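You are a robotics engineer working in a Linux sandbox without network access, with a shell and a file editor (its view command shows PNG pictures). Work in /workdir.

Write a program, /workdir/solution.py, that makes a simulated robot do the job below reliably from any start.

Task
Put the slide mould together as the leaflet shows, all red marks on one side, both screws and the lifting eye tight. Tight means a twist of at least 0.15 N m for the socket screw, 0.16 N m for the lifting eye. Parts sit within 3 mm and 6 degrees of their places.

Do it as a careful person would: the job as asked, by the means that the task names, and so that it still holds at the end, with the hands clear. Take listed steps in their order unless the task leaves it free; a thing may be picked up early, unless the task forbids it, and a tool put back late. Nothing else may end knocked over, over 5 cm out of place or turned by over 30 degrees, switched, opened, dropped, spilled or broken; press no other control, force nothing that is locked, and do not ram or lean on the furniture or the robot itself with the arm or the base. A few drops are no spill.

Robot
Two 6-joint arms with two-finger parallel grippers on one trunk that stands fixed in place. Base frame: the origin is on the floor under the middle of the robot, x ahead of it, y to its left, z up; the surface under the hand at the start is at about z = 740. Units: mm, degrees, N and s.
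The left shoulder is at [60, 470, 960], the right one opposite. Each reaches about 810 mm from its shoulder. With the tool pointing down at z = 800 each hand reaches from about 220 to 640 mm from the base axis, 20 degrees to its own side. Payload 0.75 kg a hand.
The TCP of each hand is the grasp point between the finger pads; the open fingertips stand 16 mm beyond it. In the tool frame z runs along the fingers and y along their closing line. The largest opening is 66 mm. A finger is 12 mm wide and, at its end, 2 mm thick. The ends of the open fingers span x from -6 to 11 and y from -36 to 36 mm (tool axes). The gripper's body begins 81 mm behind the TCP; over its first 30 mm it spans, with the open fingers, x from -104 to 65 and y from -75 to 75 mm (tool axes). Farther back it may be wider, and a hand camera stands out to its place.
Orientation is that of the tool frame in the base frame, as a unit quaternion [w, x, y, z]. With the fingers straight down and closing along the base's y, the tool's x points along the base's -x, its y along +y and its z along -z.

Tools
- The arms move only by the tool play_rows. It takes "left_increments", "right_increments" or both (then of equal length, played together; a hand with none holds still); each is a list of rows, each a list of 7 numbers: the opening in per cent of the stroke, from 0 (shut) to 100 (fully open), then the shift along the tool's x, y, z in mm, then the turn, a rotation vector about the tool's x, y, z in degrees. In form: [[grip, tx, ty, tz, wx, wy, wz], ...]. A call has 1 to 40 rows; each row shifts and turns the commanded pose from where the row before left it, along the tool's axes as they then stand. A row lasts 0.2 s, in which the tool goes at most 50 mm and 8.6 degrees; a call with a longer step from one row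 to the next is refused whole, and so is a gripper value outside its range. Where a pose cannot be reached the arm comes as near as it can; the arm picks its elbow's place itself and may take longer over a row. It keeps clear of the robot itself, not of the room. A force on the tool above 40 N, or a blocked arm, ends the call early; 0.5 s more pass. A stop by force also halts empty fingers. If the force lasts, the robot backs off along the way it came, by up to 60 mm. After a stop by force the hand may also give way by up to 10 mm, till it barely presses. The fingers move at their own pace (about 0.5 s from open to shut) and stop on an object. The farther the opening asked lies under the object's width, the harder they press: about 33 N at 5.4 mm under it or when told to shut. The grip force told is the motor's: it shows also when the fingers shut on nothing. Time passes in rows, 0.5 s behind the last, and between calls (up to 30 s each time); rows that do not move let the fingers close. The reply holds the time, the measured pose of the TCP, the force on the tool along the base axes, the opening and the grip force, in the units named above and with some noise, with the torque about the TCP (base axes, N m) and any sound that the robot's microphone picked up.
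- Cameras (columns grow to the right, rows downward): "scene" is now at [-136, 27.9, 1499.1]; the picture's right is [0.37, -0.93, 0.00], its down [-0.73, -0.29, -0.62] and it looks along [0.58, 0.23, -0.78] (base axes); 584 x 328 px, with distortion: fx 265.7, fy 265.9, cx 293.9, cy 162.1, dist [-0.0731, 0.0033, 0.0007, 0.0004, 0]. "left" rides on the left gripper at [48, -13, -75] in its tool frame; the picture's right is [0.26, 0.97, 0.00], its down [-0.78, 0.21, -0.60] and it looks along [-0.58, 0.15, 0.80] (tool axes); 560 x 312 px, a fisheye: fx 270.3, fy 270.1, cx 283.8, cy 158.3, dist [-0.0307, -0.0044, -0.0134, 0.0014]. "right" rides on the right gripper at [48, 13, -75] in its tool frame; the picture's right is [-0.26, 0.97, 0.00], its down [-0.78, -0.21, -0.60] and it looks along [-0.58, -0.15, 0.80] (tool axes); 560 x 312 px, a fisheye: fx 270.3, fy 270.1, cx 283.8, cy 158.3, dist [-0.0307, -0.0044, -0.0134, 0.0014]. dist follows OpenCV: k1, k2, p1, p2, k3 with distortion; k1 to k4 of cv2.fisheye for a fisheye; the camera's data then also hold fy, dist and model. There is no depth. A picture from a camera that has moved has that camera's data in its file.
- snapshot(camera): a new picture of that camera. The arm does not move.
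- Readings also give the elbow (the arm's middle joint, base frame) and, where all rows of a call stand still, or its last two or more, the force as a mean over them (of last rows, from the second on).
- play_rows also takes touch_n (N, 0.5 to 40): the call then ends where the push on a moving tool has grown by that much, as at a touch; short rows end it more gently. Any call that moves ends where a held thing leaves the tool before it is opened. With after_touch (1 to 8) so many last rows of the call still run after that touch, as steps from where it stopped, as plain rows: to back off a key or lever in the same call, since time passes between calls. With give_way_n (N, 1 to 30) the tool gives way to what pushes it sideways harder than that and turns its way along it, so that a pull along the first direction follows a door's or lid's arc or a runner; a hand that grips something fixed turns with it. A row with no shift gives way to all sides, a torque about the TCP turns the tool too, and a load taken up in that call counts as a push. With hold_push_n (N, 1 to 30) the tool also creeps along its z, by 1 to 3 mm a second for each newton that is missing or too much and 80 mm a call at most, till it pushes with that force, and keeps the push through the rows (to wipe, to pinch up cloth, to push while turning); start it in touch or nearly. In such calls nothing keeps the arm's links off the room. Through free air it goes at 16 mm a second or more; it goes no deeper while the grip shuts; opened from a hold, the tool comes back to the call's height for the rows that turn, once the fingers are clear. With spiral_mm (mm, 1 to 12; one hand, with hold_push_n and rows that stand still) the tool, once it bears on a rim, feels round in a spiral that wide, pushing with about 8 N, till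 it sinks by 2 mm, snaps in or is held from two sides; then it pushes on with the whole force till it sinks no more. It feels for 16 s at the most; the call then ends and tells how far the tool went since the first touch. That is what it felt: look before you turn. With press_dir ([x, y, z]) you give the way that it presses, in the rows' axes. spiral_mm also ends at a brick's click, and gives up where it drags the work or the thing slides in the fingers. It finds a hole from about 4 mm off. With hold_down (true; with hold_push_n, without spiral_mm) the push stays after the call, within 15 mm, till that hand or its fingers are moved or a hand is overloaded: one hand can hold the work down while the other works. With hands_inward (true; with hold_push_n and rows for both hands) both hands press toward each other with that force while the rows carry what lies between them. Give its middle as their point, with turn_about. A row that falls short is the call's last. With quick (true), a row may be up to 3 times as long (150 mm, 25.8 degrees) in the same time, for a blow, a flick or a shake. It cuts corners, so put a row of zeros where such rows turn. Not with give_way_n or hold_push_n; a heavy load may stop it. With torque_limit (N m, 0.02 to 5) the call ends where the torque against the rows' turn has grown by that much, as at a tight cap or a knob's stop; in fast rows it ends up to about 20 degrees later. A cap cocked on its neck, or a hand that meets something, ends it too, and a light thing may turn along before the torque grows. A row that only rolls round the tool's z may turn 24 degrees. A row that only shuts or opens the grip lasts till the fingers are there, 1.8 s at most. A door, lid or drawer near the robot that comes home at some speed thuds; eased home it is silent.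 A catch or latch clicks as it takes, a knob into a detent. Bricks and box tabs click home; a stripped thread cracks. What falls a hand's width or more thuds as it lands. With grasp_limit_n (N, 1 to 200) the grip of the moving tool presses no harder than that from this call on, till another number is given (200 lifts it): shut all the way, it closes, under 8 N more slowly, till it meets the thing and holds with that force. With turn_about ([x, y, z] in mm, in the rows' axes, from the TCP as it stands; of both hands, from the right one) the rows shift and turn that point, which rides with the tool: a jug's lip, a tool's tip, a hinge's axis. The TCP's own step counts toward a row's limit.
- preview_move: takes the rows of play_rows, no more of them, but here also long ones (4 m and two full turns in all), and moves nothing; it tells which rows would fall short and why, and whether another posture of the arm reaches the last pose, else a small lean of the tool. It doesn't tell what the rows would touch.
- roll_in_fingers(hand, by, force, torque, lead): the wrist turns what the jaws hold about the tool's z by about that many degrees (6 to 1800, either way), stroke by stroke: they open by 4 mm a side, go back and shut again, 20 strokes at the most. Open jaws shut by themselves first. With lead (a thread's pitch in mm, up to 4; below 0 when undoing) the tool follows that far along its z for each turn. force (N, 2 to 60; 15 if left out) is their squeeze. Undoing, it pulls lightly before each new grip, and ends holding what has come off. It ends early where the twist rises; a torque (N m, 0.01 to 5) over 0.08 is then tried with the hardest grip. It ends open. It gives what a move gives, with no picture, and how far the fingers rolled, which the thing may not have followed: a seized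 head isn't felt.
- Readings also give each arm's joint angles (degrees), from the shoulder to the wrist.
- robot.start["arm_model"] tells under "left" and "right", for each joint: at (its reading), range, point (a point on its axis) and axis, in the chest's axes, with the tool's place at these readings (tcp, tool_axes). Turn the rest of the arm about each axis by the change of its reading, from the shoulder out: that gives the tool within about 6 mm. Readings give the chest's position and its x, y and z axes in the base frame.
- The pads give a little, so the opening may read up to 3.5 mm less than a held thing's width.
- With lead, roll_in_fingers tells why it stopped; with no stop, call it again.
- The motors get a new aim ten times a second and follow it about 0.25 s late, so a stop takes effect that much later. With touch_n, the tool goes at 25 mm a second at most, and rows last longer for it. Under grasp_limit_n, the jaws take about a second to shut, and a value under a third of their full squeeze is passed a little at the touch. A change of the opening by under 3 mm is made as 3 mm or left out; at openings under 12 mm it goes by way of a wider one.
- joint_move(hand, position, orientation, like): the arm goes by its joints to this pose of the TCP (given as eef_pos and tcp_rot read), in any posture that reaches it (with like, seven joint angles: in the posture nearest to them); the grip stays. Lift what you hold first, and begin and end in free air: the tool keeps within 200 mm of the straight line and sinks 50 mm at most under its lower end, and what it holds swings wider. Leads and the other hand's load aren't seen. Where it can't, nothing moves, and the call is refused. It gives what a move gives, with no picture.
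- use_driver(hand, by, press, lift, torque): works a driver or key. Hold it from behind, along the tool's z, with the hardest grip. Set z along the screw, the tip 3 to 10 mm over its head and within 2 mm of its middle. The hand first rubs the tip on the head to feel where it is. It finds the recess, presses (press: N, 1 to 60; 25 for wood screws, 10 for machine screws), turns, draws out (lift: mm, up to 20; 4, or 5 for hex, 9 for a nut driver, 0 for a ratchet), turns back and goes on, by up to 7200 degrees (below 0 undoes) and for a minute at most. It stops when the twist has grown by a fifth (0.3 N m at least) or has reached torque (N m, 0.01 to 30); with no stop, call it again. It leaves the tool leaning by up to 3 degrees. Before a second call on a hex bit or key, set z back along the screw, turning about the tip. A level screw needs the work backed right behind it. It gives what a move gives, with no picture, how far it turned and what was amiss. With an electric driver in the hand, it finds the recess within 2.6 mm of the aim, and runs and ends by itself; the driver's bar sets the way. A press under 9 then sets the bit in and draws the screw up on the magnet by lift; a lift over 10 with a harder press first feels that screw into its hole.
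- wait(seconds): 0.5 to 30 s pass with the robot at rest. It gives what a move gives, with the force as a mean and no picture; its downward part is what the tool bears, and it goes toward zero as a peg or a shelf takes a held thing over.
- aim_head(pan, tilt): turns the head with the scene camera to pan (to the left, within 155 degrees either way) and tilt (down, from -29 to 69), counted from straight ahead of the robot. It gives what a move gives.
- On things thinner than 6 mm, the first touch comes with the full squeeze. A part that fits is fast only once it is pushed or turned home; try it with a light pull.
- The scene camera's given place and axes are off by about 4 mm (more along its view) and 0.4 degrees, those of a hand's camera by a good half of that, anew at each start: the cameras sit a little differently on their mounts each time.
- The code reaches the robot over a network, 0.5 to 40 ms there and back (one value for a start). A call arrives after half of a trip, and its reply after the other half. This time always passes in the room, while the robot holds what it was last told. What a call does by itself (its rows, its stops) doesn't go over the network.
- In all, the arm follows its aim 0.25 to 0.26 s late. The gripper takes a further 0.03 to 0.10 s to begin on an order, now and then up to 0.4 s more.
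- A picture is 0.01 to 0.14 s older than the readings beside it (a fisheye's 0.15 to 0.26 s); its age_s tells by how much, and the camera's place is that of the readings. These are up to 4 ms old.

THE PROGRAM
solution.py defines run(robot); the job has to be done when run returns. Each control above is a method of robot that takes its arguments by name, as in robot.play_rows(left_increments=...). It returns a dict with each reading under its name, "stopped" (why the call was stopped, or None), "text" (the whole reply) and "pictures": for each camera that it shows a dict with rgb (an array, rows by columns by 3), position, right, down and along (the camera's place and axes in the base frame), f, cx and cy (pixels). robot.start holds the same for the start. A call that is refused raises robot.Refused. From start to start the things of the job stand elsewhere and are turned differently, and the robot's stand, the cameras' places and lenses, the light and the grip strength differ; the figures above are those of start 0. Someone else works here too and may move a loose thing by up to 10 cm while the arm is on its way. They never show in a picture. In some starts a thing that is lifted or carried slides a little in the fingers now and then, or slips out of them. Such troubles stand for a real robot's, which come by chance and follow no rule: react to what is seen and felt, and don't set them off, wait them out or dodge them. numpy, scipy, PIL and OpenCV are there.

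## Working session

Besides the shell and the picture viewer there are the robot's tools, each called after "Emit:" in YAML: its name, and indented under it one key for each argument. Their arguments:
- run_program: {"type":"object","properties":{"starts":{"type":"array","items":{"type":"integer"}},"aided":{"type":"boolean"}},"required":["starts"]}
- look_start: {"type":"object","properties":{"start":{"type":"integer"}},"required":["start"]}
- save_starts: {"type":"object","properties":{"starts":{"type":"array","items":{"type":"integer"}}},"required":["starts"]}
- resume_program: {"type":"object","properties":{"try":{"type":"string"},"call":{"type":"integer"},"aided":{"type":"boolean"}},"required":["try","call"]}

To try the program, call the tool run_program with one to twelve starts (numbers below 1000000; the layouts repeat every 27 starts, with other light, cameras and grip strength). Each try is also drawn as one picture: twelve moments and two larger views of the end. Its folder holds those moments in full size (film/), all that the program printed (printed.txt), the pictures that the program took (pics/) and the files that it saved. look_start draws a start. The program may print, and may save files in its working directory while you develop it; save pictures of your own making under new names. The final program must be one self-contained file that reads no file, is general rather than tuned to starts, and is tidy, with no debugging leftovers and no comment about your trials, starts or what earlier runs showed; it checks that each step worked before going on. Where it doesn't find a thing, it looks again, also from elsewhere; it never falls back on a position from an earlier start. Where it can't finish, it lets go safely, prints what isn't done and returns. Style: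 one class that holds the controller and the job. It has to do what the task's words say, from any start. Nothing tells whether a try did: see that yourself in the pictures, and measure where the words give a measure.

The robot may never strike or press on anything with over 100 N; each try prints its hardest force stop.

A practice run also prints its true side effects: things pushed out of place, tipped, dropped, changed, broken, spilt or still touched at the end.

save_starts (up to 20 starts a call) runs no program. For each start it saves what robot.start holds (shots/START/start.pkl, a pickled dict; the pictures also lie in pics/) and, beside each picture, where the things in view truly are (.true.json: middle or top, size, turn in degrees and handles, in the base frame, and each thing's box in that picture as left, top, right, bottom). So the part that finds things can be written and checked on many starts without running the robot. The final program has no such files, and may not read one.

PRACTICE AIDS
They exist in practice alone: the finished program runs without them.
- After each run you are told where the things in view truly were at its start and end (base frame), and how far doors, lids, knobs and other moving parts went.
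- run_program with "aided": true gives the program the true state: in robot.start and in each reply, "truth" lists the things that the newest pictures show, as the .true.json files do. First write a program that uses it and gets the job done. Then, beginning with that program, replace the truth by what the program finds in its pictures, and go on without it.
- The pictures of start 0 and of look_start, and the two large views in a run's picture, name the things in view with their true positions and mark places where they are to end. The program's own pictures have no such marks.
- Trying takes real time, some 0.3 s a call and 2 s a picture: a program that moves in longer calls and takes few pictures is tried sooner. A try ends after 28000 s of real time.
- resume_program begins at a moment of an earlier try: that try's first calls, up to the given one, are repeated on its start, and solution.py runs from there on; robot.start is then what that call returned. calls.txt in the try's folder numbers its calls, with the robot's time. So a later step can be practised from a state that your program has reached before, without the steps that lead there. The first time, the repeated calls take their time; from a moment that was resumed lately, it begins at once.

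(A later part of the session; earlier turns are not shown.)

```bash
cd /workdir; cat src/d_arm.py src/b_shapes.py
```

```text
# ---------------------------------------------------------------- arms

DOWN = np.diag([-1.0, 1.0, -1.0])
UPPER_ARM, FOREARM, HAND = np.array([59.5, 0, 300]), 300.0, 199.75
LINKS = (0 * Z, 0 * Z, UPPER_ARM, FOREARM * Z, 0 * Z, 0 * Z)
LOWEST = np.array([-175, -104, 2, -174, 6, -174.0])
HIGHEST = np.array([175, 75, 178, 174, 125, 174.0])
STEEPEST = 69.6
LIFTABLE = 12.6
STROKE = 66.0
LAG = np.array([[0, 0, -0.15, 0], [0.15, 0.15, -0.4, -0.09], [0.1, 0.05, -0.3, -0.05],
                [0, 0, -0.3, 0], [0, 0, -0.32, 0], [0, 0, -0.3, 0]])


def new_arm(name, side):
    """told is the arm as its readings have it. root and zeros say where it truly stands and points.

    lag weighs the terms of lag_terms for each joint, and lag_doubt is the covariance of those weights."""
    root = frame((60, 470 * side, 960))
    return Record(name=name, sign=-side, told=Record(root=root, sign=-side, zeros=np.zeros(6)), root=root,
                  zeros=np.zeros(6), park=frame((250, 600 * side, 1050), DOWN), aim=None, opening=STROKE, mounts=[], mount=None,
                  lag=LAG.copy(), lag_doubt=np.tile(np.diag([0.3, 0.05, 0.15, 0.03]) ** 2, (6, 1, 1)),
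                  part=None, route=None, grasp=None, hold=None, gripped=None, bumped=False, load=None, parked=False, view=None, opening_read=STROKE)


def spread_over(poses, points):
    """Points of a frame at each of many poses."""
    return np.asarray(points) @ np.swapaxes(poses[..., :3, :3], -1, -2) + poses[..., None, :3, 3]


def joint_axes(arm):
    return Z * arm.sign, Y, Y, Z * arm.sign, Y, Z * arm.sign


def links(arm, joints):
    """Frames at the shoulder's two joints, the elbow, the wrist's three joints and the TCP."""
    frames = [arm.root]
    for angle, axis, link in zip(joints, joint_axes(arm), LINKS):
        frames.append(frames[-1] @ frame(link, turn(axis * angle)))
    return frames[1:] + [frames[-1] @ frame(HAND * Z)]


def pose_at(arm, joints):
    return links(arm, joints)[-1]


def reach_at(arm, height):
    """How far out from the shoulder the wrist can get, at a height over it."""
    elbow = turn(Y * (STEEPEST + arm.zeros[1])) @ UPPER_ARM
    bent = elbow[0] + np.sqrt(np.clip(FOREARM ** 2 - (height - elbow[2]) ** 2, 0, None))
    stretched = np.sqrt(np.clip((np.linalg.norm(UPPER_ARM) + FOREARM) ** 2 - height ** 2, 0, None))
    return np.where(height < 2 * elbow[2], bent, stretched)


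def solve(arm, poses, slack=0):
    """Joint angles for poses of the TCP, and how many mm of reach each leaves to spare (below 0: out of reach).

    A joint may be past its range by slack (degrees); it is then held at the end of it."""
    local = inverse(arm.root) @ poses
    wrist = local[..., :3, 3] - HAND * local[..., :3, 2]
    upper, span = np.linalg.norm(UPPER_ARM), np.linalg.norm(wrist, axis=-1)
    bend = np.arccos(np.clip((span ** 2 - upper ** 2 - FOREARM ** 2) / (2 * upper * FOREARM), -1, 1))
    kink = np.arctan2(UPPER_ARM[0], UPPER_ARM[2])
    pitch = np.arccos(wrist[..., 2] / span) - np.arctan2(FOREARM * np.sin(bend), upper + FOREARM * np.cos(bend)) + bend
    swing = np.arctan2(wrist[..., 1], wrist[..., 0])
    side = np.stack([-np.sin(swing), np.cos(swing), 0 * swing], -1)
    ahead = np.stack([np.cos(swing) * np.sin(pitch), np.sin(swing) * np.sin(pitch), np.cos(pitch)], -1)
    rest = np.stack([np.cross(side, ahead), side, ahead], -2) @ local[..., :3, :3]
    joints = np.degrees(np.stack([arm.sign * swing, pitch - bend - kink, bend + kink,
                                  arm.sign * np.arctan2(rest[..., 1, 2], rest[..., 0, 2]),
                                  np.arccos(np.clip(rest[..., 2, 2], -1, 1)),
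                                  arm.sign * np.arctan2(rest[..., 2, 1], -rest[..., 2, 0])], -1))
    read = (joints - arm.zeros + 180) % 360 - 180
    allowed = ((read > LOWEST - slack) & (read < HIGHEST + slack)).all(-1) & (span > 170)
    joints = (read.clip(LOWEST, HIGHEST) if slack else read) + arm.zeros
    return joints, np.where(allowed, reach_at(arm, wrist[..., 2]) - np.hypot(wrist[..., 0], wrist[..., 1]), -1)


def as_read(arm, poses):
    """Many true poses of the TCP, as the arm's readings would have them."""
    out = arm.told.root
    for angles, axis, link in zip((solve(arm, poses)[0] - arm.zeros).T, joint_axes(arm), LINKS):
        steps = np.tile(frame(link), (len(poses), 1, 1))
        steps[:, :3, :3] = Rotation.from_rotvec(np.outer(angles, axis), degrees=True).as_matrix()
        out = out @ steps
    return out @ frame(HAND * Z)


def within_reach(arm, pose, spare=12):
    """The pose, drawn toward the shoulder as far as that is needed to reach it."""
    wrist = carry(pose, -HAND * Z) - arm.root[:3, 3]
    return shifted(pose, -unit(wrist * (1, 1, 0)) * max(0, np.hypot(*wrist[:2]) - reach_at(arm, wrist[2]) + spare))


def lag_terms(arm, joints, way):
    """What each joint's lag behind its command grows with: gravity's torque on it, and the way it is going."""
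    frames = links(arm, joints)
    masses = [(2, (frames[1] + frames[2])[:3, 3] / 2, 0.8), (3, (frames[2] + frames[3])[:3, 3] / 2, 0.7),
              (6, carry(frames[5], 70 * Z), 1.1)]
    if arm.load:
        masses.append((6, carry(frames[6], arm.load.place), arm.load.mass))
    torque = np.array([sum(-0.00981 * mass * np.cross(link[:3, :3] @ axis, place - link[:3, 3])[2]
                           for last, place, mass in masses if index < last)
                       for index, (link, axis) in enumerate(zip(frames, joint_axes(arm)))])
    return np.c_[np.ones(6), torque, way, way * np.abs(torque)]


def strain(arm, tools, load):
    """Gravity's torque on the shoulder (N m) at each of many poses. Above LIFTABLE it can hold and sink, but not lift."""
    pitch = np.radians(solve(arm, tools)[0][..., 1])
    hand, wrist, weight = np.moveaxis(spread_over(inverse(arm.root) @ tools, [(70 - HAND) * Z, -HAND * Z, load.place]), -2, 0)
    outward = unit(wrist * (1, 1, 0))
    elbow = UPPER_ARM[0] * np.cos(pitch) + UPPER_ARM[2] * np.sin(pitch)
    return 0.00981 * (0.75 * elbow + ((0.35 * wrist + 1.1 * hand + load.mass * weight) * outward).sum(-1))


def spare_shoulder(arm, here, path):
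    """Joint angles along the same way of the TCP, with the tool tilted wherever the shoulder would have to lift too much."""
    eased = [here]
    for joints in path:
        frames = links(arm, joints)
        if joints[1] < eased[-1][1] and strain(arm, frames[-1], arm.load) > LIFTABLE:
            tools = np.array([frame(frames[-1][:3, 3], turn(frames[1][:3, 1] * angle) @ frames[-1][:3, :3])
                              for angle in np.arange(0, 20, 0.25)])
            options, spare = solve(arm, tools)
            enough = (options[:, 1] >= eased[-1][1]) | (np.r_[spare[1:], 0] < 3)
            joints = options[enough.argmax()]
        eased.append(joints)
    return np.array(eased[1:])


def learn_lag(arm, joints, run, lag):
    """Updates the weights of the joints that have just gone some way (run), from the lag that they show."""
    terms = lag_terms(arm, joints, np.sign(run))
    errors = lag - (terms * arm.lag).sum(1)
    arm.lag_doubt[:, 0, 0] += 0.08 ** 2
    for joint in np.flatnonzero(np.abs(run) > 0.8):
        doubt = arm.lag_doubt[joint]
        gain = doubt @ terms[joint] / (terms[joint] @ doubt @ terms[joint] + 0.2 ** 2)
        arm.lag[joint] += gain * np.clip(errors[joint], -1.5, 1.5)
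        doubt -= np.outer(gain, terms[joint] @ doubt)


def joint_path(arm, poses):
    joints, spare = solve(arm, np.array([within_reach(arm, pose, 2) for pose in poses]), 5)
    if (spare < 0).any():
        raise RuntimeError(f'the {arm.name} arm cannot reach there')
    return joints


def straight(arm, start, end, step):
    """Poses along a straight line, about step (mm) apart."""
    gap = step_between(start, end)
    count = int(max(np.linalg.norm(gap[:3]) / step, np.linalg.norm(gap[3:]) / 8)) + 1
    return [between(start, end, (index + 1) / count) for index in range(count)]


def aimed(arm, tool, opening):
    """The hand's latest picture as if taken from a pose of the tool, with the fingers and their load in the way."""
    view = Record(**vars(arm.view))
    view.pose = tool @ arm.mount
    view.screens = [new_body(finger_shape(opening), inverse(arm.mount))]
    if arm.part:
        view.screens.append(new_body(arm.part.shape, inverse(arm.mount) @ arm.hold))
    return view


def viewpoints(arm, point, distance, tilts, rolls, lowest=0):
    """Poses of the tool from which the hand's camera looks at a point."""
    target = carry(arm.mount, distance * unit(Z - 0.2 * Y))
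    tools = []
    for roll in rolls:
        for tilt in tilts:
            axes = turn(Z * heading(point - arm.root[:3, 3])) @ turn(-Y * tilt) @ DOWN @ turn(Z * roll)
            tool = frame(point - axes @ target, axes)
            tools.append(raised(tool, max(0, lowest - tool[2, 3])))
    return tools


def new_sighting(arm, joints, view, thing, found):
    """A thing's pose as a hand's camera saw it, with the weights that its misfit gets in the thing's own frame."""
    lever = np.cross(np.eye(3), found.pose[:3, :3] @ thing.kind.middle)
    gain = np.block([[found.pose[:3, :3], np.radians(lever.T @ found.pose[:3, :3])], [np.zeros((3, 3)), found.pose[:3, :3]]])
    doubt = np.linalg.inv(gain.T @ found.firmness @ gain + 1e-3 * np.eye(6)) + np.diag([0.4] * 3 + [0.1] * 3) ** 2
    return Record(arm=arm, joints=joints, name=thing.name, pose=inverse(view.pose) @ found.pose,
                  weight=np.linalg.cholesky(np.linalg.inv(doubt)).T)


def calibrate(arms, sightings, guesses):
    """Finds each arm's joint zeros and root from sightings of things that lie flat on the table.

    guesses says roughly where those things lie. Gives where they do lie, and each sighting's misfit."""
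    names = sorted({sighting.name for sighting in sightings})
    spread = np.r_[np.tile([3] * 6 + [8, 8, 2, 0.4, 0.4], len(arms)), np.tile([10, 10, 2], len(names))]

    def apply(values):
        for arm, own in zip(arms, values[:11 * len(arms)].reshape(-1, 11)):
            arm.zeros, arm.root = own[:6], moved(arm.told.root, np.r_[own[6:], 0])
        return {name: moved(guesses[name], [x, y, 0, 0, 0, yaw])
                for name, (x, y, yaw) in zip(names, values[11 * len(arms):].reshape(-1, 3))}

    def misfits(values):
        places = apply(values)
        seen = [pose_at(s.arm, s.joints + s.arm.zeros) @ s.arm.mount @ s.pose for s in sightings]
        return np.concatenate([s.weight @ step_between(pose, places[s.name]) for s, pose in zip(sightings, seen)]
                              + [values / spread])

    values = least_squares(misfits, np.zeros(len(spread)), x_scale=spread, max_nfev=5).x
    result = least_squares(misfits, values, x_scale=spread, loss='soft_l1', max_nfev=10)
    return apply(result.x), np.sqrt((result.fun[:-len(spread)].reshape(-1, 6) ** 2).mean(1))


def finger_shape(opening):
    """Both fingers in the tool frame at a given opening; they show by their outline."""
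    blade = [(8.17, 0, 15.6), (-1.85, 0, 15.85), (8.17, 1, 15.6), (-1.85, 1, 15.85),
             (19, 4.6, -42), (20, 25.5, -42), (-22.1, 5.5, -42), (-22.1, 20, -42)]
    knuckle = [(18.47 + 8.72 * np.cos(a), y, -50.1 + 9.27 * np.sin(a))
               for a in np.arange(24) * np.pi / 12 for y in (5, 25.3)]
    root = [(-22.1, 5.5, -42), (-22.1, 20, -42), (-33.7, 8.7, -75), (-33.7, 20, -75),
            (19, 25.5, -75), (19, 6, -75), (19, 25.5, -55), (19, 6, -55)]
    pieces = [(np.array(piece) + (0.5, opening / 2, 0.25)) * (1, side, 1)
              for side in (1, -1) for piece in (blade, knuckle, root)]

    def outline(eye):
        ahead = unit(-eye)
        across = unit(np.cross(ahead, Y))
        rows = []
        for index in (0, 1, 3, 4):
            piece = pieces[index]
            image = (piece - eye) / ((piece - eye) @ ahead)[:, None]
            hull = piece[ConvexHull(np.c_[image @ across, image @ np.cross(ahead, across)]).vertices]
            for a, b in zip(hull, np.roll(hull, -1, 0)):
                count = max(1, int(np.linalg.norm(b - a) / 1.5))
                points = a + (b - a) * ((np.arange(count) + 0.5) / count)[:, None]
                keep = points[:, 0] > (17 if index in (1, 4) else -99)
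                for other, solid in enumerate(shape.solids):
                    if other != index:
                        keep &= ~blocked(eye, eye + 4 * (points - eye), solid.planes, 0.7)
                rows.append(np.c_[points, np.tile(np.r_[unit(b - a), -1], (count, 1))][keep])
        return np.vstack(rows)

    shape = new_shape(outline)
    shape.solids = [solid_of(piece) for piece in pieces]
    return shape


def eye_shape(stem=11.0, collar=4.3, centre=33.0, major=14.0, minor=3.85, wide=10.0, thin=3.7):
    """The lifting eye: stem along z from 0 up, ring in the x-z plane."""
    angles = np.radians(np.arange(-55, 236, 10))
    spine = np.c_[major * np.cos(angles), 0 * angles, centre + major * np.sin(angles)]
    along = np.c_[-np.sin(angles), 0 * angles, np.cos(angles)]

    def outline(eye):
        side = minor * unit(np.cross(along, eye - spine))
        return np.vstack([np.c_[spine + sign * side, along, np.zeros(len(side))] for sign in (-1, 1)])

    shape = new_shape(outline)
    add_rod(shape, 0, 0, thin, 0, stem, top=False, foot='under')
    add_rod(shape, 0, 0, wide, stem, stem + collar, foot='under')
    corners = 0.8 * minor * np.vstack([np.eye(3), -np.eye(3)])
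    shape.solids += [solid_of(np.vstack([a + corners, b + corners])) for a, b in zip(spine[:-4:4], spine[4::4])]
    return shape


def dome_outline(eye):
    """The outline of the dome on the core."""
    eye = (eye - DOME) / DOME_RADII
    across = unit(np.cross(eye, Z + 0.01 * Y))
    ring = circle(0, 0, np.sqrt(max(0.01, 1 - 1 / (eye @ eye))), 56) @ [across, np.cross(unit(eye), across)]
    points = (ring + eye / (eye @ eye)) * DOME_RADII + DOME
    return np.c_[points, unit(np.cross(eye, ring) * DOME_RADII), np.zeros(len(ring))][points[:, 2] > 9]


def sole(half, count=72):
    """A smooth closed outline, mirrored about x, through points from the toe to the heel."""
    half = np.array(half, float)
    points = np.vstack([half, (half * (1, -1))[-2::-1]])
    run = np.r_[0, np.cumsum(np.linalg.norm(np.diff(points, axis=0), axis=1))]
    return CubicSpline(run, points, bc_type='periodic')(np.arange(count) * run[-1] / count)


def plate_shape(height, pin_radius, screw_radius, solid=True):
    shape = new_shape()
    add_block(shape, box(-115, 115, -60, 60), 0, height, solid=solid)
    for x, y in PIN_HOLES:
        add_ring(shape, x, y, height, pin_radius, shade=1)
    for x, y in SCREW_HOLES:
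        add_ring(shape, x, y, height, screw_radius, shade=1)
    add_line(shape, box(-80, -40.2, -57.8, -50.1), height, 'mark', 3)
    return shape


def make_shapes():
    """Every part has its origin in the middle of its underside, and +x toward the toe."""
    shapes = {name: new_shape() for name in ('insert', 'core', 'rack', 'pin', 'screw', 'washer', 'size plug',
                                             'date plug', 'bush')}
    shapes['base'] = base = plate_shape(25, 5.9, 3.7)
    for x in (-20, 52):
        add_rod(base, x, 0, 2.9, 25, 31, top=False)

    shapes['cavity plate'] = cavity = plate_shape(26, 6.5, 4.2, solid=False)
    hollow = sole([(76, 0), (71.3, 15), (58, 25.9), (35, 30.6), (5, 27.9), (-25, 23.6), (-50, 23.5),
                   (-65, 20.5), (-74.2, 11), (-76, 0)])
    add_line(cavity, hollow, 26, 'mark', 99, 1)
    for outline in (box(-89, -76, -7.5, 7.5), box(76, 89, -7.5, 7.5)):
        add_line(cavity, outline, 26, 'mark', 2.5)
    x, y = np.abs(cavity.edges[:, :2].T)
    cavity.edges = cavity.edges[(x < 70) | (x > 77) | (y > 8.5)]
    for side in (-1, 1):
        add_solid(cavity, box(-115, 115, 30.6, 60) * (1, side), 0, 26)
        add_solid(cavity, np.array([(-115, 23.6), (-25, 23.6), (20, 30.6), (-115, 31)]) * (1, side), 0, 26)
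        add_solid(cavity, box(76, 115, -31, 31) * (side, 1), 0, 19)
        add_solid(cavity, box(89, 115, -31, 31) * (side, 1), 0, 26)

    shapes['top plate'] = top = plate_shape(12, 6.5, 4.25)
    add_ring(top, *BUSH_HOLE, 12, 6.25, shade=1)
    add_ring(top, *EYE_HOLE, 12, 3.8, shade=1)
    add_block(top, box(-17, 53, -28, 28), 12, 30)

    insert = shapes['insert']
    outline = sole([(75, 0), (70.1, 15), (58, 26.3), (35, 29.7), (5, 27.4), (-25, 22.7), (-50, 22.7),
                    (-65, 19.6), (-73.5, 11), (-75, 0)])
    add_line(insert, outline, 9, 'top', 99)
    add_line(insert, outline[::2], 0, 'foot', 99)
    for x, radius in ((-49, 9.2), (-20, 3.1), (18, 7.2), (52, 3.1)):
        add_ring(insert, x, 0, 9, radius, shade=1)
    add_solid(insert, outline[::3][outline[::3, 0] > -26], 0, 9)
    add_solid(insert, outline[::3][outline[::3, 0] < -15], 0, 9)

    core = shapes['core']
    core.outline = dome_outline
    outline = sole([(71.3, 0), (64.5, 12.6), (55.5, 19.1), (35, 23.4), (5, 21.4), (-25, 17.3), (-50, 16.3),
                    (-61, 14.6), (-68.1, 8.3), (-66.1, 0)])
    add_line(core, outline, 9, 'top', 99)
    add_line(core, outline[::2], 0, 'foot', 99)
    core.edges = core.edges[np.abs(core.edges[:, 1]) > 7]
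    first = len(core.edges)
    add_block(core, box(-88, 88, -6.4, 6.4), 2.5, 9, 2.5)
    core.edges = core.edges[(np.arange(len(core.edges)) < first) | (np.abs(core.edges[:, 0]) > 70)]
    add_solid(core, outline[::3][outline[::3, 0] > -26], 0, 9)
    add_solid(core, outline[::3][outline[::3, 0] < -15], 0, 9)
    ball = np.vstack([lifted(circle(0, 0, np.sqrt(1 - u * u), 10), u) for u in (-0.2, 0.3, 0.7, 0.98)])
    core.solids.append(solid_of(ball * DOME_RADII + DOME))

    rack = shapes['rack']
    add_block(rack, box(-105, 105, -80, 80), 0, 22, 6)
    add_ring(rack, 25, 0, 22, 6.25, shade=1)
    add_ring(rack, 75, 0, 22, 4.15, shade=1)
    for x in (-75, -25):
        add_block(rack, box(x - 3.5, x + 3.5, -72, -32), 22, 30, 4)

    add_rod(shapes['pin'], 0, 0, 5.95, 0, 56, top=False, foot=None)
    add_rod(shapes['pin'], 0, 0, 5.95, 56, 63, 3.5, foot=None)
    add_ring(shapes['pin'], 0, 0, 0, 5.4, 'foot')
    add_rod(shapes['screw'], 0, 0, 3.95, 0, 45, top=False)
    add_rod(shapes['screw'], 0, 0, 6.4, 45, 53)
    add_rod(shapes['washer'], 0, 0, 8, 0, 1.6, foot=None)
    shapes['washer'].rods.clear()
    add_ring(shapes['washer'], 0, 0, 1.6, 4.3)
    add_rod(shapes['size plug'], 0, 0, 8.95, 0, 10)
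    add_rod(shapes['date plug'], 0, 0, 6.95, 0, 10)
    add_rod(shapes['bush'], 0, 0, 5.95, 0, 11, top=False)
    add_rod(shapes['bush'], 0, 0, 11.95, 11, 25.5)
    shapes['eye'] = eye_shape()
    shapes['grey of the eye'] = eye_shape(10.8, 5.0, 33.0, 13.8, 3.45, 9.0, 3.3)
    return shapes


TABLE = 740.0
TRUNK_FRONT, TRUNK_TOP = 179.0, 844.0
PIN_HOLES = [(-100, -43), (-100, 43), (100, -43), (100, 43)]
SCREW_HOLES = [(0, -46), (0, 46)]
BUSH_HOLE, EYE_HOLE = (-45, 0), (85, 0)
DOME, DOME_RADII = np.array([18.2, 0, 12.3]), np.array([27.1, 20.1, 14.9])
SHAPES = make_shapes()
```

```bash
cd /workdir; cat src/c_vision.py; cat dev/g_debug.py
```

```text
# ---------------------------------------------------------------- pictures

def slopes_of(image):
    return [cv2.Sobel(image, cv2.CV_32F, 1 - axis, axis, scale=0.125) for axis in (0, 1)]


def new_view(data):
    """A picture with its camera. screens are things, in the camera's frame, that hide what lies behind them."""
    rgb = np.asarray(data['rgb']).astype(np.float32) + 8
    axes = Rotation.from_matrix(np.array([data['right'], data['down'], data['along']], float).T).as_matrix()
    logs = np.log(cv2.GaussianBlur(rgb, (0, 0), 0.6))
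    warmth, redness, level = logs[..., 0] - logs[..., 2], logs[..., 0] - logs[..., 1], logs.mean(2)
    wood = (warmth > 0.35) & (warmth < 0.85) & (redness < 0.4)
    usual = [np.median(layer[wood]) if wood.mean() > 0.02 else other
             for layer, other in ((warmth, 0.6), (redness, 0.22), (level, np.median(level)))]
    grey, red = ramp(warmth, usual[0] - 0.2, usual[0] - 0.4), ramp(redness, usual[1] + 0.1, usual[1] + 0.22)
    light = ramp(level, usual[2] - 0.3, usual[2] - 0.05)
    yellow = ramp(warmth - usual[0] - 2 * (redness - usual[1]), 0.18, 0.38)
    dark = np.maximum(grey * (1 - light), ramp(level, usual[2] - 0.22, usual[2] - 0.42) * (1 - red))
    return Record(data=data, pose=frame(data['position'], axes), fisheye=data['model'] == 'fisheye', screens=[],
                  size=level.shape, maps=None,
                  slopes=slopes_of(cv2.GaussianBlur(np.sqrt(rgb) * 12, (0, 0), 0.7)),
                  tint_slopes=slopes_of(np.dstack([warmth * 120] * 3)),
                  colours={'grey': grey, 'light': grey * light, 'dark': dark, 'red': red,
                           'yellow': yellow, 'any': np.max([grey, dark, red, yellow], 0)})


def new_body(shape, pose):
    return Record(shape=shape, pose=pose)


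def project(view, points):
    """Pixels of points in the camera's frame."""
    data, k = view.data, view.data['dist']
    x, y, z = points[..., 0], points[..., 1], points[..., 2]
    if view.fisheye:
        radius = np.hypot(x, y) + 1e-9
        angle = np.arctan2(radius, z)
        t = np.minimum(angle, 1.2) ** 2
        scale = angle * (1 + t * (k[0] + t * (k[1] + t * (k[2] + t * k[3])))) / radius
        u, v = x * scale, y * scale
    else:
        x, y = x / np.maximum(z, 1), y / np.maximum(z, 1)
        t = np.minimum(x * x + y * y, 3)
        scale = 1 + t * (k[0] + t * (k[1] + t * k[4]))
        u = x * scale + 2 * k[2] * x * y + k[3] * (t + 2 * x * x)
        v = y * scale + 2 * k[3] * x * y + k[2] * (t + 2 * y * y)
    return np.stack([u * data['f'] + data['cx'], v * data['fy'] + data['cy']], -1)


def in_picture(view, pixels, border=3):
    u, v = pixels[..., 0], pixels[..., 1]
    good = (u > border) & (u < view.size[1] - 1 - border) & (v > border) & (v < view.size[0] - 1 - border)
    if view.fisheye:
        good &= np.hypot(u - view.data['cx'], v - view.data['cy']) < 0.95 * view.data['f']
    return good


def past_trunk(view, points):
    """Tells which points in the base frame are not hidden by the trunk's front edge."""
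    eye, x, z = view.pose[:3, 3], points[..., 0], points[..., 2]
    return (eye[2] < TRUNK_TOP) | (z > TRUNK_TOP) | ((x - TRUNK_FRONT) * (eye[2] - z) > (x - eye[0]) * (TRUNK_TOP - z))


def screens_in(view):
    return [new_body(screen.shape, view.pose @ screen.pose) for screen in view.screens]


def uncovered(view, bodies):
    """A picture that is 1 where none of the bodies or screens shows, and 0 elsewhere."""
    mask = np.zeros(view.size, np.uint8)
    for body in list(bodies) + screens_in(view):
        local = inverse(view.pose) @ body.pose
        for solid in body.shape.solids:
            points = carry(local, solid.points)
            if (points[:, 2] > 0).any():
                pixels = project(view, points[points[:, 2] > 0]).round().astype(np.int32)
                cv2.fillConvexPoly(mask, cv2.convexHull(pixels), 1)
    return (1 - cv2.dilate(mask, np.ones((5, 5)))).astype(np.float32)


def sample(view, image, points):
    """An image's values at a grid of points in the base frame; 0 outside the picture."""
    pixels = project(view, carry(inverse(view.pose), points)).astype(np.float32)
    return cv2.remap(image, pixels[..., 0], pixels[..., 1], cv2.INTER_LINEAR) * in_picture(view, pixels, 1)


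def grid(xs, ys, z):
    return np.stack([*np.meshgrid(xs, ys, indexing='ij'), np.full((len(xs), len(ys)), float(z))], -1)


def new_ground(area, others=(), floor=TABLE, on=None, allowed=None, blind=None):
    """A level area (x0, x1, y0, y1) to be searched. The others and blind places count for nothing.

    allowed and blind tell, for places in the base frame, which come into question and which cannot be judged."""
    return Record(area=area, others=others, floor=floor, on=on, allowed=allowed or (lambda places: True),
                  blind=blind or (lambda places: np.False_))


def spot(view, marks, ground, yaws, pitch, count):
    """The upright frames on a ground where a pattern of colours fits best, each after its score.

    marks are groups of a colour, a weight and points."""
    area, floor = ground.area, ground.floor
    pad = int(max(np.hypot(*points[:, :2].T).max() for _, _, points in marks) / pitch) + 1
    xs, ys = (low + pitch * np.arange(-pad, int((high - low) / pitch) + 1 + pad) for low, high in (area[:2], area[2:]))
    rows, columns = len(xs) - 2 * pad, len(ys) - 2 * pad
    clear, layers, found = uncovered(view, ground.others), {}, []
    possible = ground.allowed(grid(xs[pad:-pad], ys[pad:-pad], floor))
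    for yaw in yaws:
        score = np.zeros((rows, columns), np.float32)
        for colour, weight, points in marks:
            cells = np.round(carry(flat(0, 0, 0, yaw), points) / (pitch, pitch, 1.5 * pitch)).astype(int) + (pad, pad, 0)
            total = np.zeros_like(score)
            for i, j, level in cells:
                if (colour, level) not in layers:
                    plane = grid(xs, ys, floor + 1.5 * pitch * level)
                    shown = past_trunk(view, plane) & ~ground.blind(plane)
                    layers[colour, level] = sample(view, view.colours[colour] * clear, plane) * shown
                total += layers[colour, level][i:i + rows, j:j + columns]
            score += total * (weight / len(cells))
        peaks = np.flatnonzero((score >= cv2.dilate(score, np.ones((7, 7)))) & possible)
        for index in peaks[np.argsort(-score.flat[peaks])[:count]]:
            found.append((float(score.flat[index]), xs[pad + index // columns], ys[pad + index % columns], yaw))
    best = []
    for score, x, y, yaw in sorted(found, reverse=True):
        pose = flat(x, y, floor, yaw)
        if len(best) < count and all(np.linalg.norm(pose[:3, 3] - other[:3, 3]) > 12
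                                     or angle_between(pose[:3, 0], other[:3, 0]) > 35 for _, other in best):
            best.append((score, pose))
    return best


def visible(view, body, bodies):
    """The edges of a body that the picture shows."""
    edges = facing(body.shape, carry(inverse(body.pose), view.pose[:3, 3]))
    edges = edges[in_picture(view, project(view, carry(inverse(view.pose) @ body.pose, edges[:, :3])))]
    points = carry(body.pose, edges[:, :3])
    good = past_trunk(view, points)
    for others, margin in ((bodies, 0), (screens_in(view), 0.9)):
        for other in others:
            back = inverse(other.pose)
            eye, there = carry(back, view.pose[:3, 3]), carry(back, points)
            there = there + 0.8 * unit(eye - there)
            for solid in other.shape.solids:
                good &= ~blocked(eye, there, solid.planes, -0.35 if other is body else margin)
    return edges[good]


def trace(view, pose, edges):
    """Camera-frame points, pixels and unit normals in the picture of a body's edges."""
    local = inverse(view.pose) @ pose
    points = carry(local, edges[:, :3])
    pixels = project(view, points)
    along = unit(project(view, points + 0.1 * edges[:, 3:6] @ local[:3, :3].T) - pixels)
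    return points, pixels, np.c_[-along[:, 1], along[:, 0]]


def match(slopes, pixels, normals, shades, width):
    """Offset along each normal, and strength (0 to 1), of the best edge within about width pixels."""
    reach = int(np.ceil(2 * width + 1.5))
    steps = np.arange(-reach, reach + 0.1, 0.5)
    line = (pixels[:, None] + steps[:, None] * normals[:, None]).astype(np.float32)
    gx, gy = (cv2.remap(s, line[..., 0], line[..., 1], cv2.INTER_CUBIC) for s in slopes)
    nx, ny = normals[:, 0, None, None], normals[:, 1, None, None]
    across, along = gx * nx + gy * ny, gy * nx - gx * ny
    power = np.sqrt((across ** 2).mean(2))
    strength = np.clip(power - 0.8 * np.sqrt((along ** 2).mean(2)) - 0.8, 0, None)
    strength = strength / (strength + 2.5) * (across.sum(2) * shades[:, None] >= 0)
    left, middle, right = power[:, :-2], power[:, 1:-1], power[:, 2:]
    peak = (middle > left) & (middle >= right)
    offsets = steps[1:-1] + 0.25 * (right - left) / np.maximum(2 * middle - left - right, 1e-6) * peak
    strength = strength[:, 1:-1] * peak
    best = (strength * np.exp(-0.5 * (offsets / width) ** 2)).argmax(1)
    rows = np.arange(len(best))
    return offsets[rows, best], strength[rows, best]


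def fit(view, bodies, origin, spread, doubt, others=(), tinted=False):
    """Moves bodies, as one, till their edges agree with the picture; they may be off by about doubt (mm).

    spread (mm, degrees) bounds the move along the axes of origin, a frame that goes with them. Gives where
    origin then is, the share of edges found (in all, and for each body) and how firmly they hold it there."""
    spread = np.array(spread, float)
    free = spread > 0
    distance = np.mean([np.linalg.norm(body.pose[:3, 3] - view.pose[:3, 3]) for body in bodies])
    first = np.clip(doubt * view.data['f'] / distance, 1.2, 16)
    widths = np.r_[np.geomspace(first, 0.8, int(4 + 2.5 * np.log(first))), 0.8]
    places = [inverse(origin) @ body.pose for body in bodies]
    total = np.zeros(6)
    for index, width in enumerate(widths):
        now = [new_body(body.shape, origin @ place) for body, place in zip(bodies, places)]
        if index % 4 == 0:
            edges = [visible(view, body, now + list(others)) for body in now]
        firmness, pull, scores = np.zeros((6, 6)), np.zeros(6), []
        for body, place, rows in zip(now, places, edges):
            if not len(rows):
                scores.append(0.0)
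                continue
            points, pixels, normals = trace(view, body.pose, rows)
            offsets, strength = match(view.tint_slopes if tinted else view.slopes, pixels, normals, rows[:, 6], width)
            near = max(0.8, 0.45 * view.data['f'] / distance)
            scores.append(float(np.mean(np.minimum(1, 2 * strength) * np.exp(-0.5 * (offsets / near) ** 2))))
            weights = strength / (1 + (offsets / (0.7 * width)) ** 2) ** 2 / (0.8 * width + 0.2) ** 2
            gain = np.stack([((project(view, points + 0.05 * axis) - pixels) * normals).sum(1) / 0.05
                             for axis in np.eye(3)], 1) @ view.pose[:3, :3].T @ origin[:3, :3]
            slope = np.c_[gain, np.radians(np.cross(carry(place, rows[:, :3]), gain))] * free
            firmness += slope.T @ (slope * weights[:, None])
            pull += slope.T @ (weights * offsets)
        prior = np.diag(1 / np.where(free, spread, 1) ** 2)
        step = np.linalg.solve(firmness + prior, pull - prior @ total) * free
        total += step
        origin = moved(origin, step)
    seen = [len(rows) for rows in edges]
    return Record(pose=origin, score=np.dot(scores, seen) / max(10, sum(seen)), scores=scores, seen=seen,
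                  firmness=firmness)


def washer_over(view, hole):
    """Where a washer lies over a dark hole, going by what it hides of it, and how large a share that is."""
    steps = np.arange(-20, 20.1, 0.25)
    plane = grid(steps, steps, 1.6)
    level = sample(view, np.asarray(view.data['rgb']).mean(2).astype(np.float32), carry(hole, plane))
    eye, radius = carry(inverse(hole), view.pose[:3, 3]), np.hypot(plane[..., 0], plane[..., 1])
    inside = np.linalg.norm((plane - eye * 1.6 / eye[2])[..., :2], axis=-1) < 4
    bright = ramp(level / (np.median(level[(radius > 5) & (radius < 10)]) + 1), 0.4, 0.65)
    ring = ((radius > 4.3) & (radius < 8)).astype(float)
    hidden = cv2.filter2D((2 * bright - 1) * inside / inside.sum(), -1, ring, borderType=cv2.BORDER_CONSTANT)
    best = np.argmax(hidden - 0.004 * radius)
    return hole @ frame(plane.reshape(-1, 3)[best] * (1, 1, 0)), hidden.flat[best]


def marks_of(shape, colour, rest):
    """Points within a resting shape, which should show its colour, and beside it, which should show the table.

    The sides of a part take on the table's colour, so only the top counts of a low one."""
    def within(cloud):
        local = carry(inverse(rest), cloud)
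        return np.any([(local @ s.planes[:, :3].T + s.planes[:, 3]).max(1) < 0 for s in shape.solids], 0)

    points = carry(rest, np.vstack([solid.points for solid in shape.solids]))
    size = np.ptp(points, axis=0)
    cloud = np.random.default_rng(0).uniform(points.min(0) - (10, 10, 0), points.max(0) + (10, 10, 0), (20000, 3))
    inside = within(cloud)
    gap = cKDTree(cloud[inside, :2]).query(cloud[:, :2])[0]
    count = int(np.clip(np.linalg.norm(size), 40, 90))
    if size.max() < 100 and size[2] < 30:
        colour = colour if colour in ('yellow', 'red') else 'grey'
        depth = cKDTree(cloud[gap > 0.7, :2]).query(cloud[:, :2])[0]
        top = cloud[inside & (depth > 2) & ~within(cloud + 2 * Z)][:count]
        return [(colour, 1.0, top), (colour, -1.0, lifted(cloud[(gap > 1.5) & (gap < 6), :2][:count], 0.75 * top[:, 2].mean()))]
    depth = cKDTree(cloud[~inside]).query(cloud)[0]
    sure = depth > min(5, 0.55 * depth.max())
    if size[0] > 100:
        sure &= ~within(cloud + 4 * Z)
    return [(colour, 1.0, cloud[sure][:count]), ('any', -1.0, cloud[(gap > 6) & (gap < 14)][:count])]

import pickle,os,time,traceback
np.set_printoptions(precision=2,suppress=True,linewidth=200)
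NAMES={'mould base':'base','tread insert':'insert','last core':'core','parts rack':'rack','guide pin':'pin','socket screw':'screw','sprue bush':'bush','lifting eye':'eye'}
DBG=Record(out=None,calls=[],truth={},T={},n=0,lags=[],views=[],summary=[],trouble=0)
def wrap(a): return (a+180)%360-180
def _log(s,*a):
    if DBG.out is None: DBG.out=open('out.txt','w');os.makedirs('dbg',exist_ok=True)
    print('%d'%len(DBG.calls),*[('%.2f'%x if isinstance(x,(float,np.floating)) else np.array(x) if isinstance(x,list) and x and isinstance(x[0],float) else x) for x in a],file=DBG.out,flush=True)
    if a[0]=='TROUBLE':
        DBG.summary.append('%d:%s'%(len(DBG.calls),str(a[1])[:60]));DBG.trouble+=1
        pickle.dump(dict(things=[(t.name,t.pose,t.on and t.on.name,t.place) for t in s.things],wall=s.wall,clutter=s.clutter,offside=s.offside,arms=[(a.root,a.zeros) for a in s.arms]),open('dbg/state%d.pkl'%len(DBG.calls),'wb')) if 'no way' in str(a[1]) or 'no room' in str(a[1]) else 0
        if DBG.trouble>MAXTROUBLE: raise KeyboardInterrupt
def _record(s,tool,o,r):
    DBG.calls.append((tool,o,{k:v for k,v in r.items() if k not in('pictures','text')}))
    if r.get('truth'):
        DBG.T={}
        for t in r['truth']: DBG.T.setdefault(NAMES.get(t['name'],t['name']),[]).append(t)
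        DBG.truth.update(DBG.T)
    ex=[l for l in r['text'].split('\n') if not l.startswith(('left_','right_','time_s','chest','head pan','taken','stops so far')) and 'allow a turn' not in l]
    if ex: s.log('  !',' | '.join(ex).replace('; the commanded pose is now the measured one',''))
def _truth(name,p):
    L=DBG.T.get(name,[])
    if not L: return 'T?'
    t=min(L,key=lambda t:np.linalg.norm(np.array(t['centre'])-p));return t
def _cmp(thing,pose):
    c=middle_of(thing,pose) if thing.name!='eye' else carry(pose,(0,0,26));t=_truth(thing.name,c)
    if t=='T?': return t
    return 'dT %s yaw %d tilt %d foot %d(%d)'%((c-t['centre'])[:2].round(1),0 if thing.kind.round else wrap(yaw_of(pose)-t['yaw']),t['tilt'],t['foot_top_z'][0]-740,pose[2,3]-740)
def _draw(v,bodies,name,others=(),tinted=False):
    s=2;im=cv2.resize((255*(np.asarray(v.data['rgb'])/255.)**.8).astype(np.uint8),None,fx=s,fy=s,interpolation=cv2.INTER_CUBIC)
    for b in bodies:
        e=visible(v,b,list(bodies)+list(others))
        if not len(e): continue
        _,px,n=trace(v,b.pose,e);o,st=match(v.tint_slopes if tinted else v.slopes,px,n,e[:,6],.8)
        for p,oo,ss in zip(px,o,st): cv2.circle(im,tuple(np.round(((p+.5)*s-.5)*16).astype(int)),14,(0,255,0) if abs(oo)<1 and ss>.15 else (255,0,255),-1,cv2.LINE_AA,4)
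    im=im[::-1,::-1] if v.fisheye else im
    cv2.imwrite('dbg/%04d_%s.jpg'%(len(DBG.calls),name.replace(' ','')),im[...,::-1],[cv2.IMWRITE_JPEG_QUALITY,88])
def _note_fit(s,what,v,thing,f):
    s.log(' ',what,thing.name,f.score,f.seen if len(f.seen)<3 else sum(f.seen),step_between(thing.pose,f.pose) if thing.pose is not None else '',_cmp(thing,f.pose))
    _draw(v,[new_body(thing.shape,f.pose)]+[new_body(r.shape,f.pose@r.place) for r in s.riders(thing)],what+'_'+thing.name,s.near(f.pose[:3,3],thing),thing.name=='eye' and f.pose[2,3]<770)
def _note_guesses(s,v,thing,G):
    s.log('  guesses',thing.name,'hand' if v.fisheye else 'scene',' '.join('(%d,%d %d e%d c%d)'%(*middle_of(thing,g.pose)[:2],yaw_of(g.pose),g.score*100,g.colour*100) for g in G[:5]),_cmp(thing,G[0].pose) if G else '')
    if G: _draw(v,[new_body(thing.shape,g.pose) for g in G[:1]],'guess_'+thing.name,(),thing.name=='eye')
def _note_hold(s,v,arm,b):
    P=s.tool(arm)@b.pose;pv=frame(arm.grasp.middle);s.log('  hold',arm.part.name,b.score,b.seen,step_between(pv,b.pose@inverse(arm.hold)@pv),'tilt %.1f'%angle_between(P[:3,2],Z),_cmp(arm.part,P))
    _draw(v,[new_body(arm.part.shape,b.pose)],'hold_'+arm.part.name)
def _note_view(s,arm,v):
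    DBG.views.append(dict(call=len(DBG.calls),arm=arm.name,data={k:x for k,x in v.data.items() if k!='rgb'},tool=s.tool(arm),mount=arm.mount.copy(),opening=arm.opening_read,part=arm.part and arm.part.name,hold=arm.hold,joints=s.joints(arm),
        things=[(t.name,t.pose,t.on and t.on.name,t.place) for t in s.things],T=DBG.T))
def _note_lag(s,arm,q,run,free):
    if free: DBG.lags.append((arm.name,q,run,s.joints(arm)-arm.aim,s.joints(arm)-q,arm.load and (arm.load.place,arm.load.mass)))
def _note_route(s,part,r):
    G=r.start@r.grasp.pose;H=r.end@r.grasp.pose
    s.log('ROUTE t=%d'%s.now['time_s'],part.name,r.arm.name,'grasp',r.number,'cost %.1f'%r.cost,'lean %d->%d'%(angle_between(G[:3,2],-Z),angle_between(H[:3,2],-Z)),r.start[:3,3].round(),'->',r.end[:3,3].round(),'seat' if r.seat else 'table')
def _note_calibration(s):
    for a in s.arms: s.log('zeros',a.name,a.zeros,step_between(a.told.root,a.root))
def _note_world(s):
    for t in s.things[:8]:
        DBG.T=DBG.truth;s.log('world',t.name,None if t.pose is None else (t.pose[:2,3].round(),_cmp(t,t.pose)))
def _rel(s,part):
    c=middle_of(part) if part.name!='eye' else carry(part.pose,(0,0,26));t=_truth(part.name,c);B=DBG.truth.get('base')
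    if t=='T?' or not B: return None
    B=flat(*B[0]['centre'][:2],TABLE,B[0]['yaw']);return carry(inverse(B),t['centre'])[:2]-carry(inverse(s.base.pose),c)[:2],t['foot_top_z'][0]-part.pose[2,3],t['tilt']
def _note_done(s,part,h):
    r=_rel(s,part);s.log('DONE' if part.done else 'NOTHOME',part.name,h,_cmp(part,part.pose),r and r[0])
    if part.done and r and (np.linalg.norm(r[0])>3.5 or r[2]>3 or abs(r[1])>2.5): DBG.summary.append('%d:BAD %s %s'%(len(DBG.calls),part.name,r))
    if not part.done: DBG.summary.append('%d:NOTHOME %s'%(len(DBG.calls),part.name))
    if part.name==STOPAFTER and all(t.done for t in s.things if t.name==part.name): raise KeyboardInterrupt
def _note_stroke(s,arm,part,turned,angle,width,stop,poses):
    s.log('  stroke %d +%d of %d'%(turned,angle,10*len(poses)-10),'w',width,'stop' if stop else '','err',(s.tool(arm)-poses[-1])[:3,3] if not stop else '','tq',s.reading(arm,'torque'),'F',s.reading(arm,'ft_force'),'w',s.reading(arm,'opening'))
    if STROKELOOK: s.call('snapshot',camera=arm.name);t=_truth(part.name,s.tool(arm)[:3,3]);s.log('     ',t if t=='T?' else (t['centre'],t['yaw'],t['tilt'],t['foot_top_z']))
for _k,_v in list(globals().items()):
    if _k in('_log','_record') or _k.startswith('_note_'): setattr(MouldJob,_k[1:],_v)
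MAXTROUBLE,STOPAFTER,STROKELOOK=5,None,True
def run(robot):
    s=MouldJob(robot);t=time.process_time()
    try: s.run()
    except KeyboardInterrupt: pass
    except Exception: s.log(traceback.format_exc());print('CRASH',traceback.format_exc()[-300:])
    finally:
        print('t=%d cpu=%d done=%d'%(s.now['time_s'],time.process_time()-t,sum(t.done for t in s.things)),'; '.join(DBG.summary)[:700])
        pickle.dump(dict(calls=DBG.calls,views=DBG.views,lags=DBG.lags),open('log.pkl','wb'))
```

```bash
cd /workdir; cat dev/ins.py dev/ex.sh dev/holds.py; python3 dev/ins.py 036 pin 2>&1 | tail -60
```

```text
# ins.py run [parts]: each insertion attempt: last close-in error, tries; x = held up at the rim, S spiral, ! not standing
import sys,re,glob,numpy as np,collections
A=collections.defaultdict(list);E=collections.defaultdict(list)
for f in sorted(glob.glob(f'/workdir/runs/{sys.argv[1]}_*/out.txt'),key=lambda s:int(s.split('start')[1].split('/')[0])):
    st=f.split('start')[1].split('/')[0];cur=None;e=[]
    for l in open(f):
        m=re.search(r'ROUTE t=\d+ (.*?) (left|right) grasp (\d+).*lean \d+->(\d+).*(seat|table)',l)
        if m and m[5]=='seat': part=m[1];cur=dict(s=st,c=l.split()[0],lean=m[4],T=[]);A[part].append(cur);e=[]
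        m=re.search(r'closing in \[(.*?)\]',l)
        if m: e.append(np.hypot(*np.array(m[1].split(),float)[:2]));E[len(e)].append(e[-1])
        m=re.search(r'lowered to ([-\d.]+) \[(.*?)\]',l)
        if m and cur:
            g=np.array(m[2].split(),float)
            if e: cur['T'].append('%.1f'%e[-1]);e=[]
            if g[2]>float(m[1])+3: cur['T'][-1]+='x%d'%round(g[2])
        if 'first touch' in l and cur and cur['T']: cur['T'][-1]+='S'
        if 'NOTHOME' in l and cur and cur['T']: cur['T'][-1]+='N'
        if 'DONE' in l and e and cur: cur['T'].append('%.1f'%e[-1]);e=[]
print('close-in by try',{k:(len(v),round(float(np.median(v)),2),round(float(np.percentile(v,90)),2)) for k,v in E.items()})
for k,L in A.items():
    if len(sys.argv)>2 and k not in sys.argv[2:]: continue
    ok=[c for c in L if len(c['T'])==1 and not re.search('[xSN]',c['T'][0])]
    print(k,'clean',len(ok),'of',sum(bool(c['T']) for c in L),'|',' | '.join('%s:%s l%s %s'%(c['s'],c['c'],c['lean'],' '.join(c['T'])) for c in L if c['T'] and c not in ok))
#!/bin/bash
# ex.sh run lo hi [pattern] [width]
awk -v a=$2 -v b=$3 '$1>=a && $1<=b' /workdir/runs/$1/out.txt | grep -E "${4:-.}" | sed -E 's/ +/ /g; s/\[ /[/g; s/\. /.0 /g' | cut -c1-${5:-170}
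# in-hand fits that are poor, or that moved much, or disagree with the truth
import sys,re,glob
for f in sorted(glob.glob(f'/workdir/runs/{sys.argv[1]}_*/out.txt'),key=lambda s:int(s.split('start')[1].split('/')[0])):
    n=0;out=[]
    for l in open(f):
        if 'left the tool' in l: out.append(l.split()[0]+' LEFT')
        m=re.match(r'(\d+)   hold (.*?) ([\d.]+) \[(\d+)\] \[(.*?)\] tilt ([\d.]+) (.*)',l)
        if not m: continue
        n+=1;v=[float(x) for x in m[5].split()];t=re.search(r'tilt (\d+) foot (-?\d+)\((-?\d+)\)',m[7])
        dt=abs(float(m[6])-int(t[1])) if t else 0
        if float(m[3])<.5 and m[2]!='eye' or max(map(abs,v[:3]))>2.5 or max(map(abs,v[3:]))>5 or dt>4: out.append(f"{m[1]} {m[2]} e{m[3]} [{' '.join('%.0f'%x for x in v)}] t{m[6]}/{t[1] if t else '?'}")
    print(f.split('/')[-2],n,'; '.join(out[:int(sys.argv[2]) if len(sys.argv)>2 else 9]))
close-in by try {1: (161, 1.04, 2.04), 2: (112, 1.41, 2.55), 3: (90, 1.27, 2.13), 4: (73, 1.27, 2.33)}
pin clean 13 of 33 | 3:201 l24 1.5x19 0.5x20 1.6x20 2.3x21 1.4x21 2.2x21 0.1 0.5x18S 0.4 | 3:355 l0 0.7x19 2.2x20 1.1 | 4:284 l0 0.6x19 3.2x20 0.5x21 0.5x19 0.5x25 2.4x21 0.3 | 6:283 l6 0.3x17 | 6:333 l6 0.5x18 0.2 | 6:380 l18 1.3x20 1.2x20 0.6x20 2.3 | 7:219 l18 3.1x20 0.3 | 7:281 l0 1.8x20 0.2 | 7:347 l12 0.5x19 0.8 | 8:256 l0 1.1x19 0.3x18 0.1 | 8:338 l0 0.3x19 0.6 1.4 0.5x20 0.5 | 8:444 l0 1.5x19 1.7x20 0.6 | 8:526 l0 0.5x12S 0.4x9S 0.5x9S 0.2x21 1.1x21 0.5 | 15:295 l0 0.6x19 0.2x19 0.4 2.3x20 0.9x19 0.5x20 0.5 | 15:454 l0 1.1x19 2.3 | 15:527 l0 1.8 0.1 | 16:302 l0 0.3x18 0.2 | 16:371 l12 1.6x8S | 21:904 l12 1.6x21 0.5x20 1.8 | 21:977 l12 0.4x24 1.3x20 1.6x17
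```

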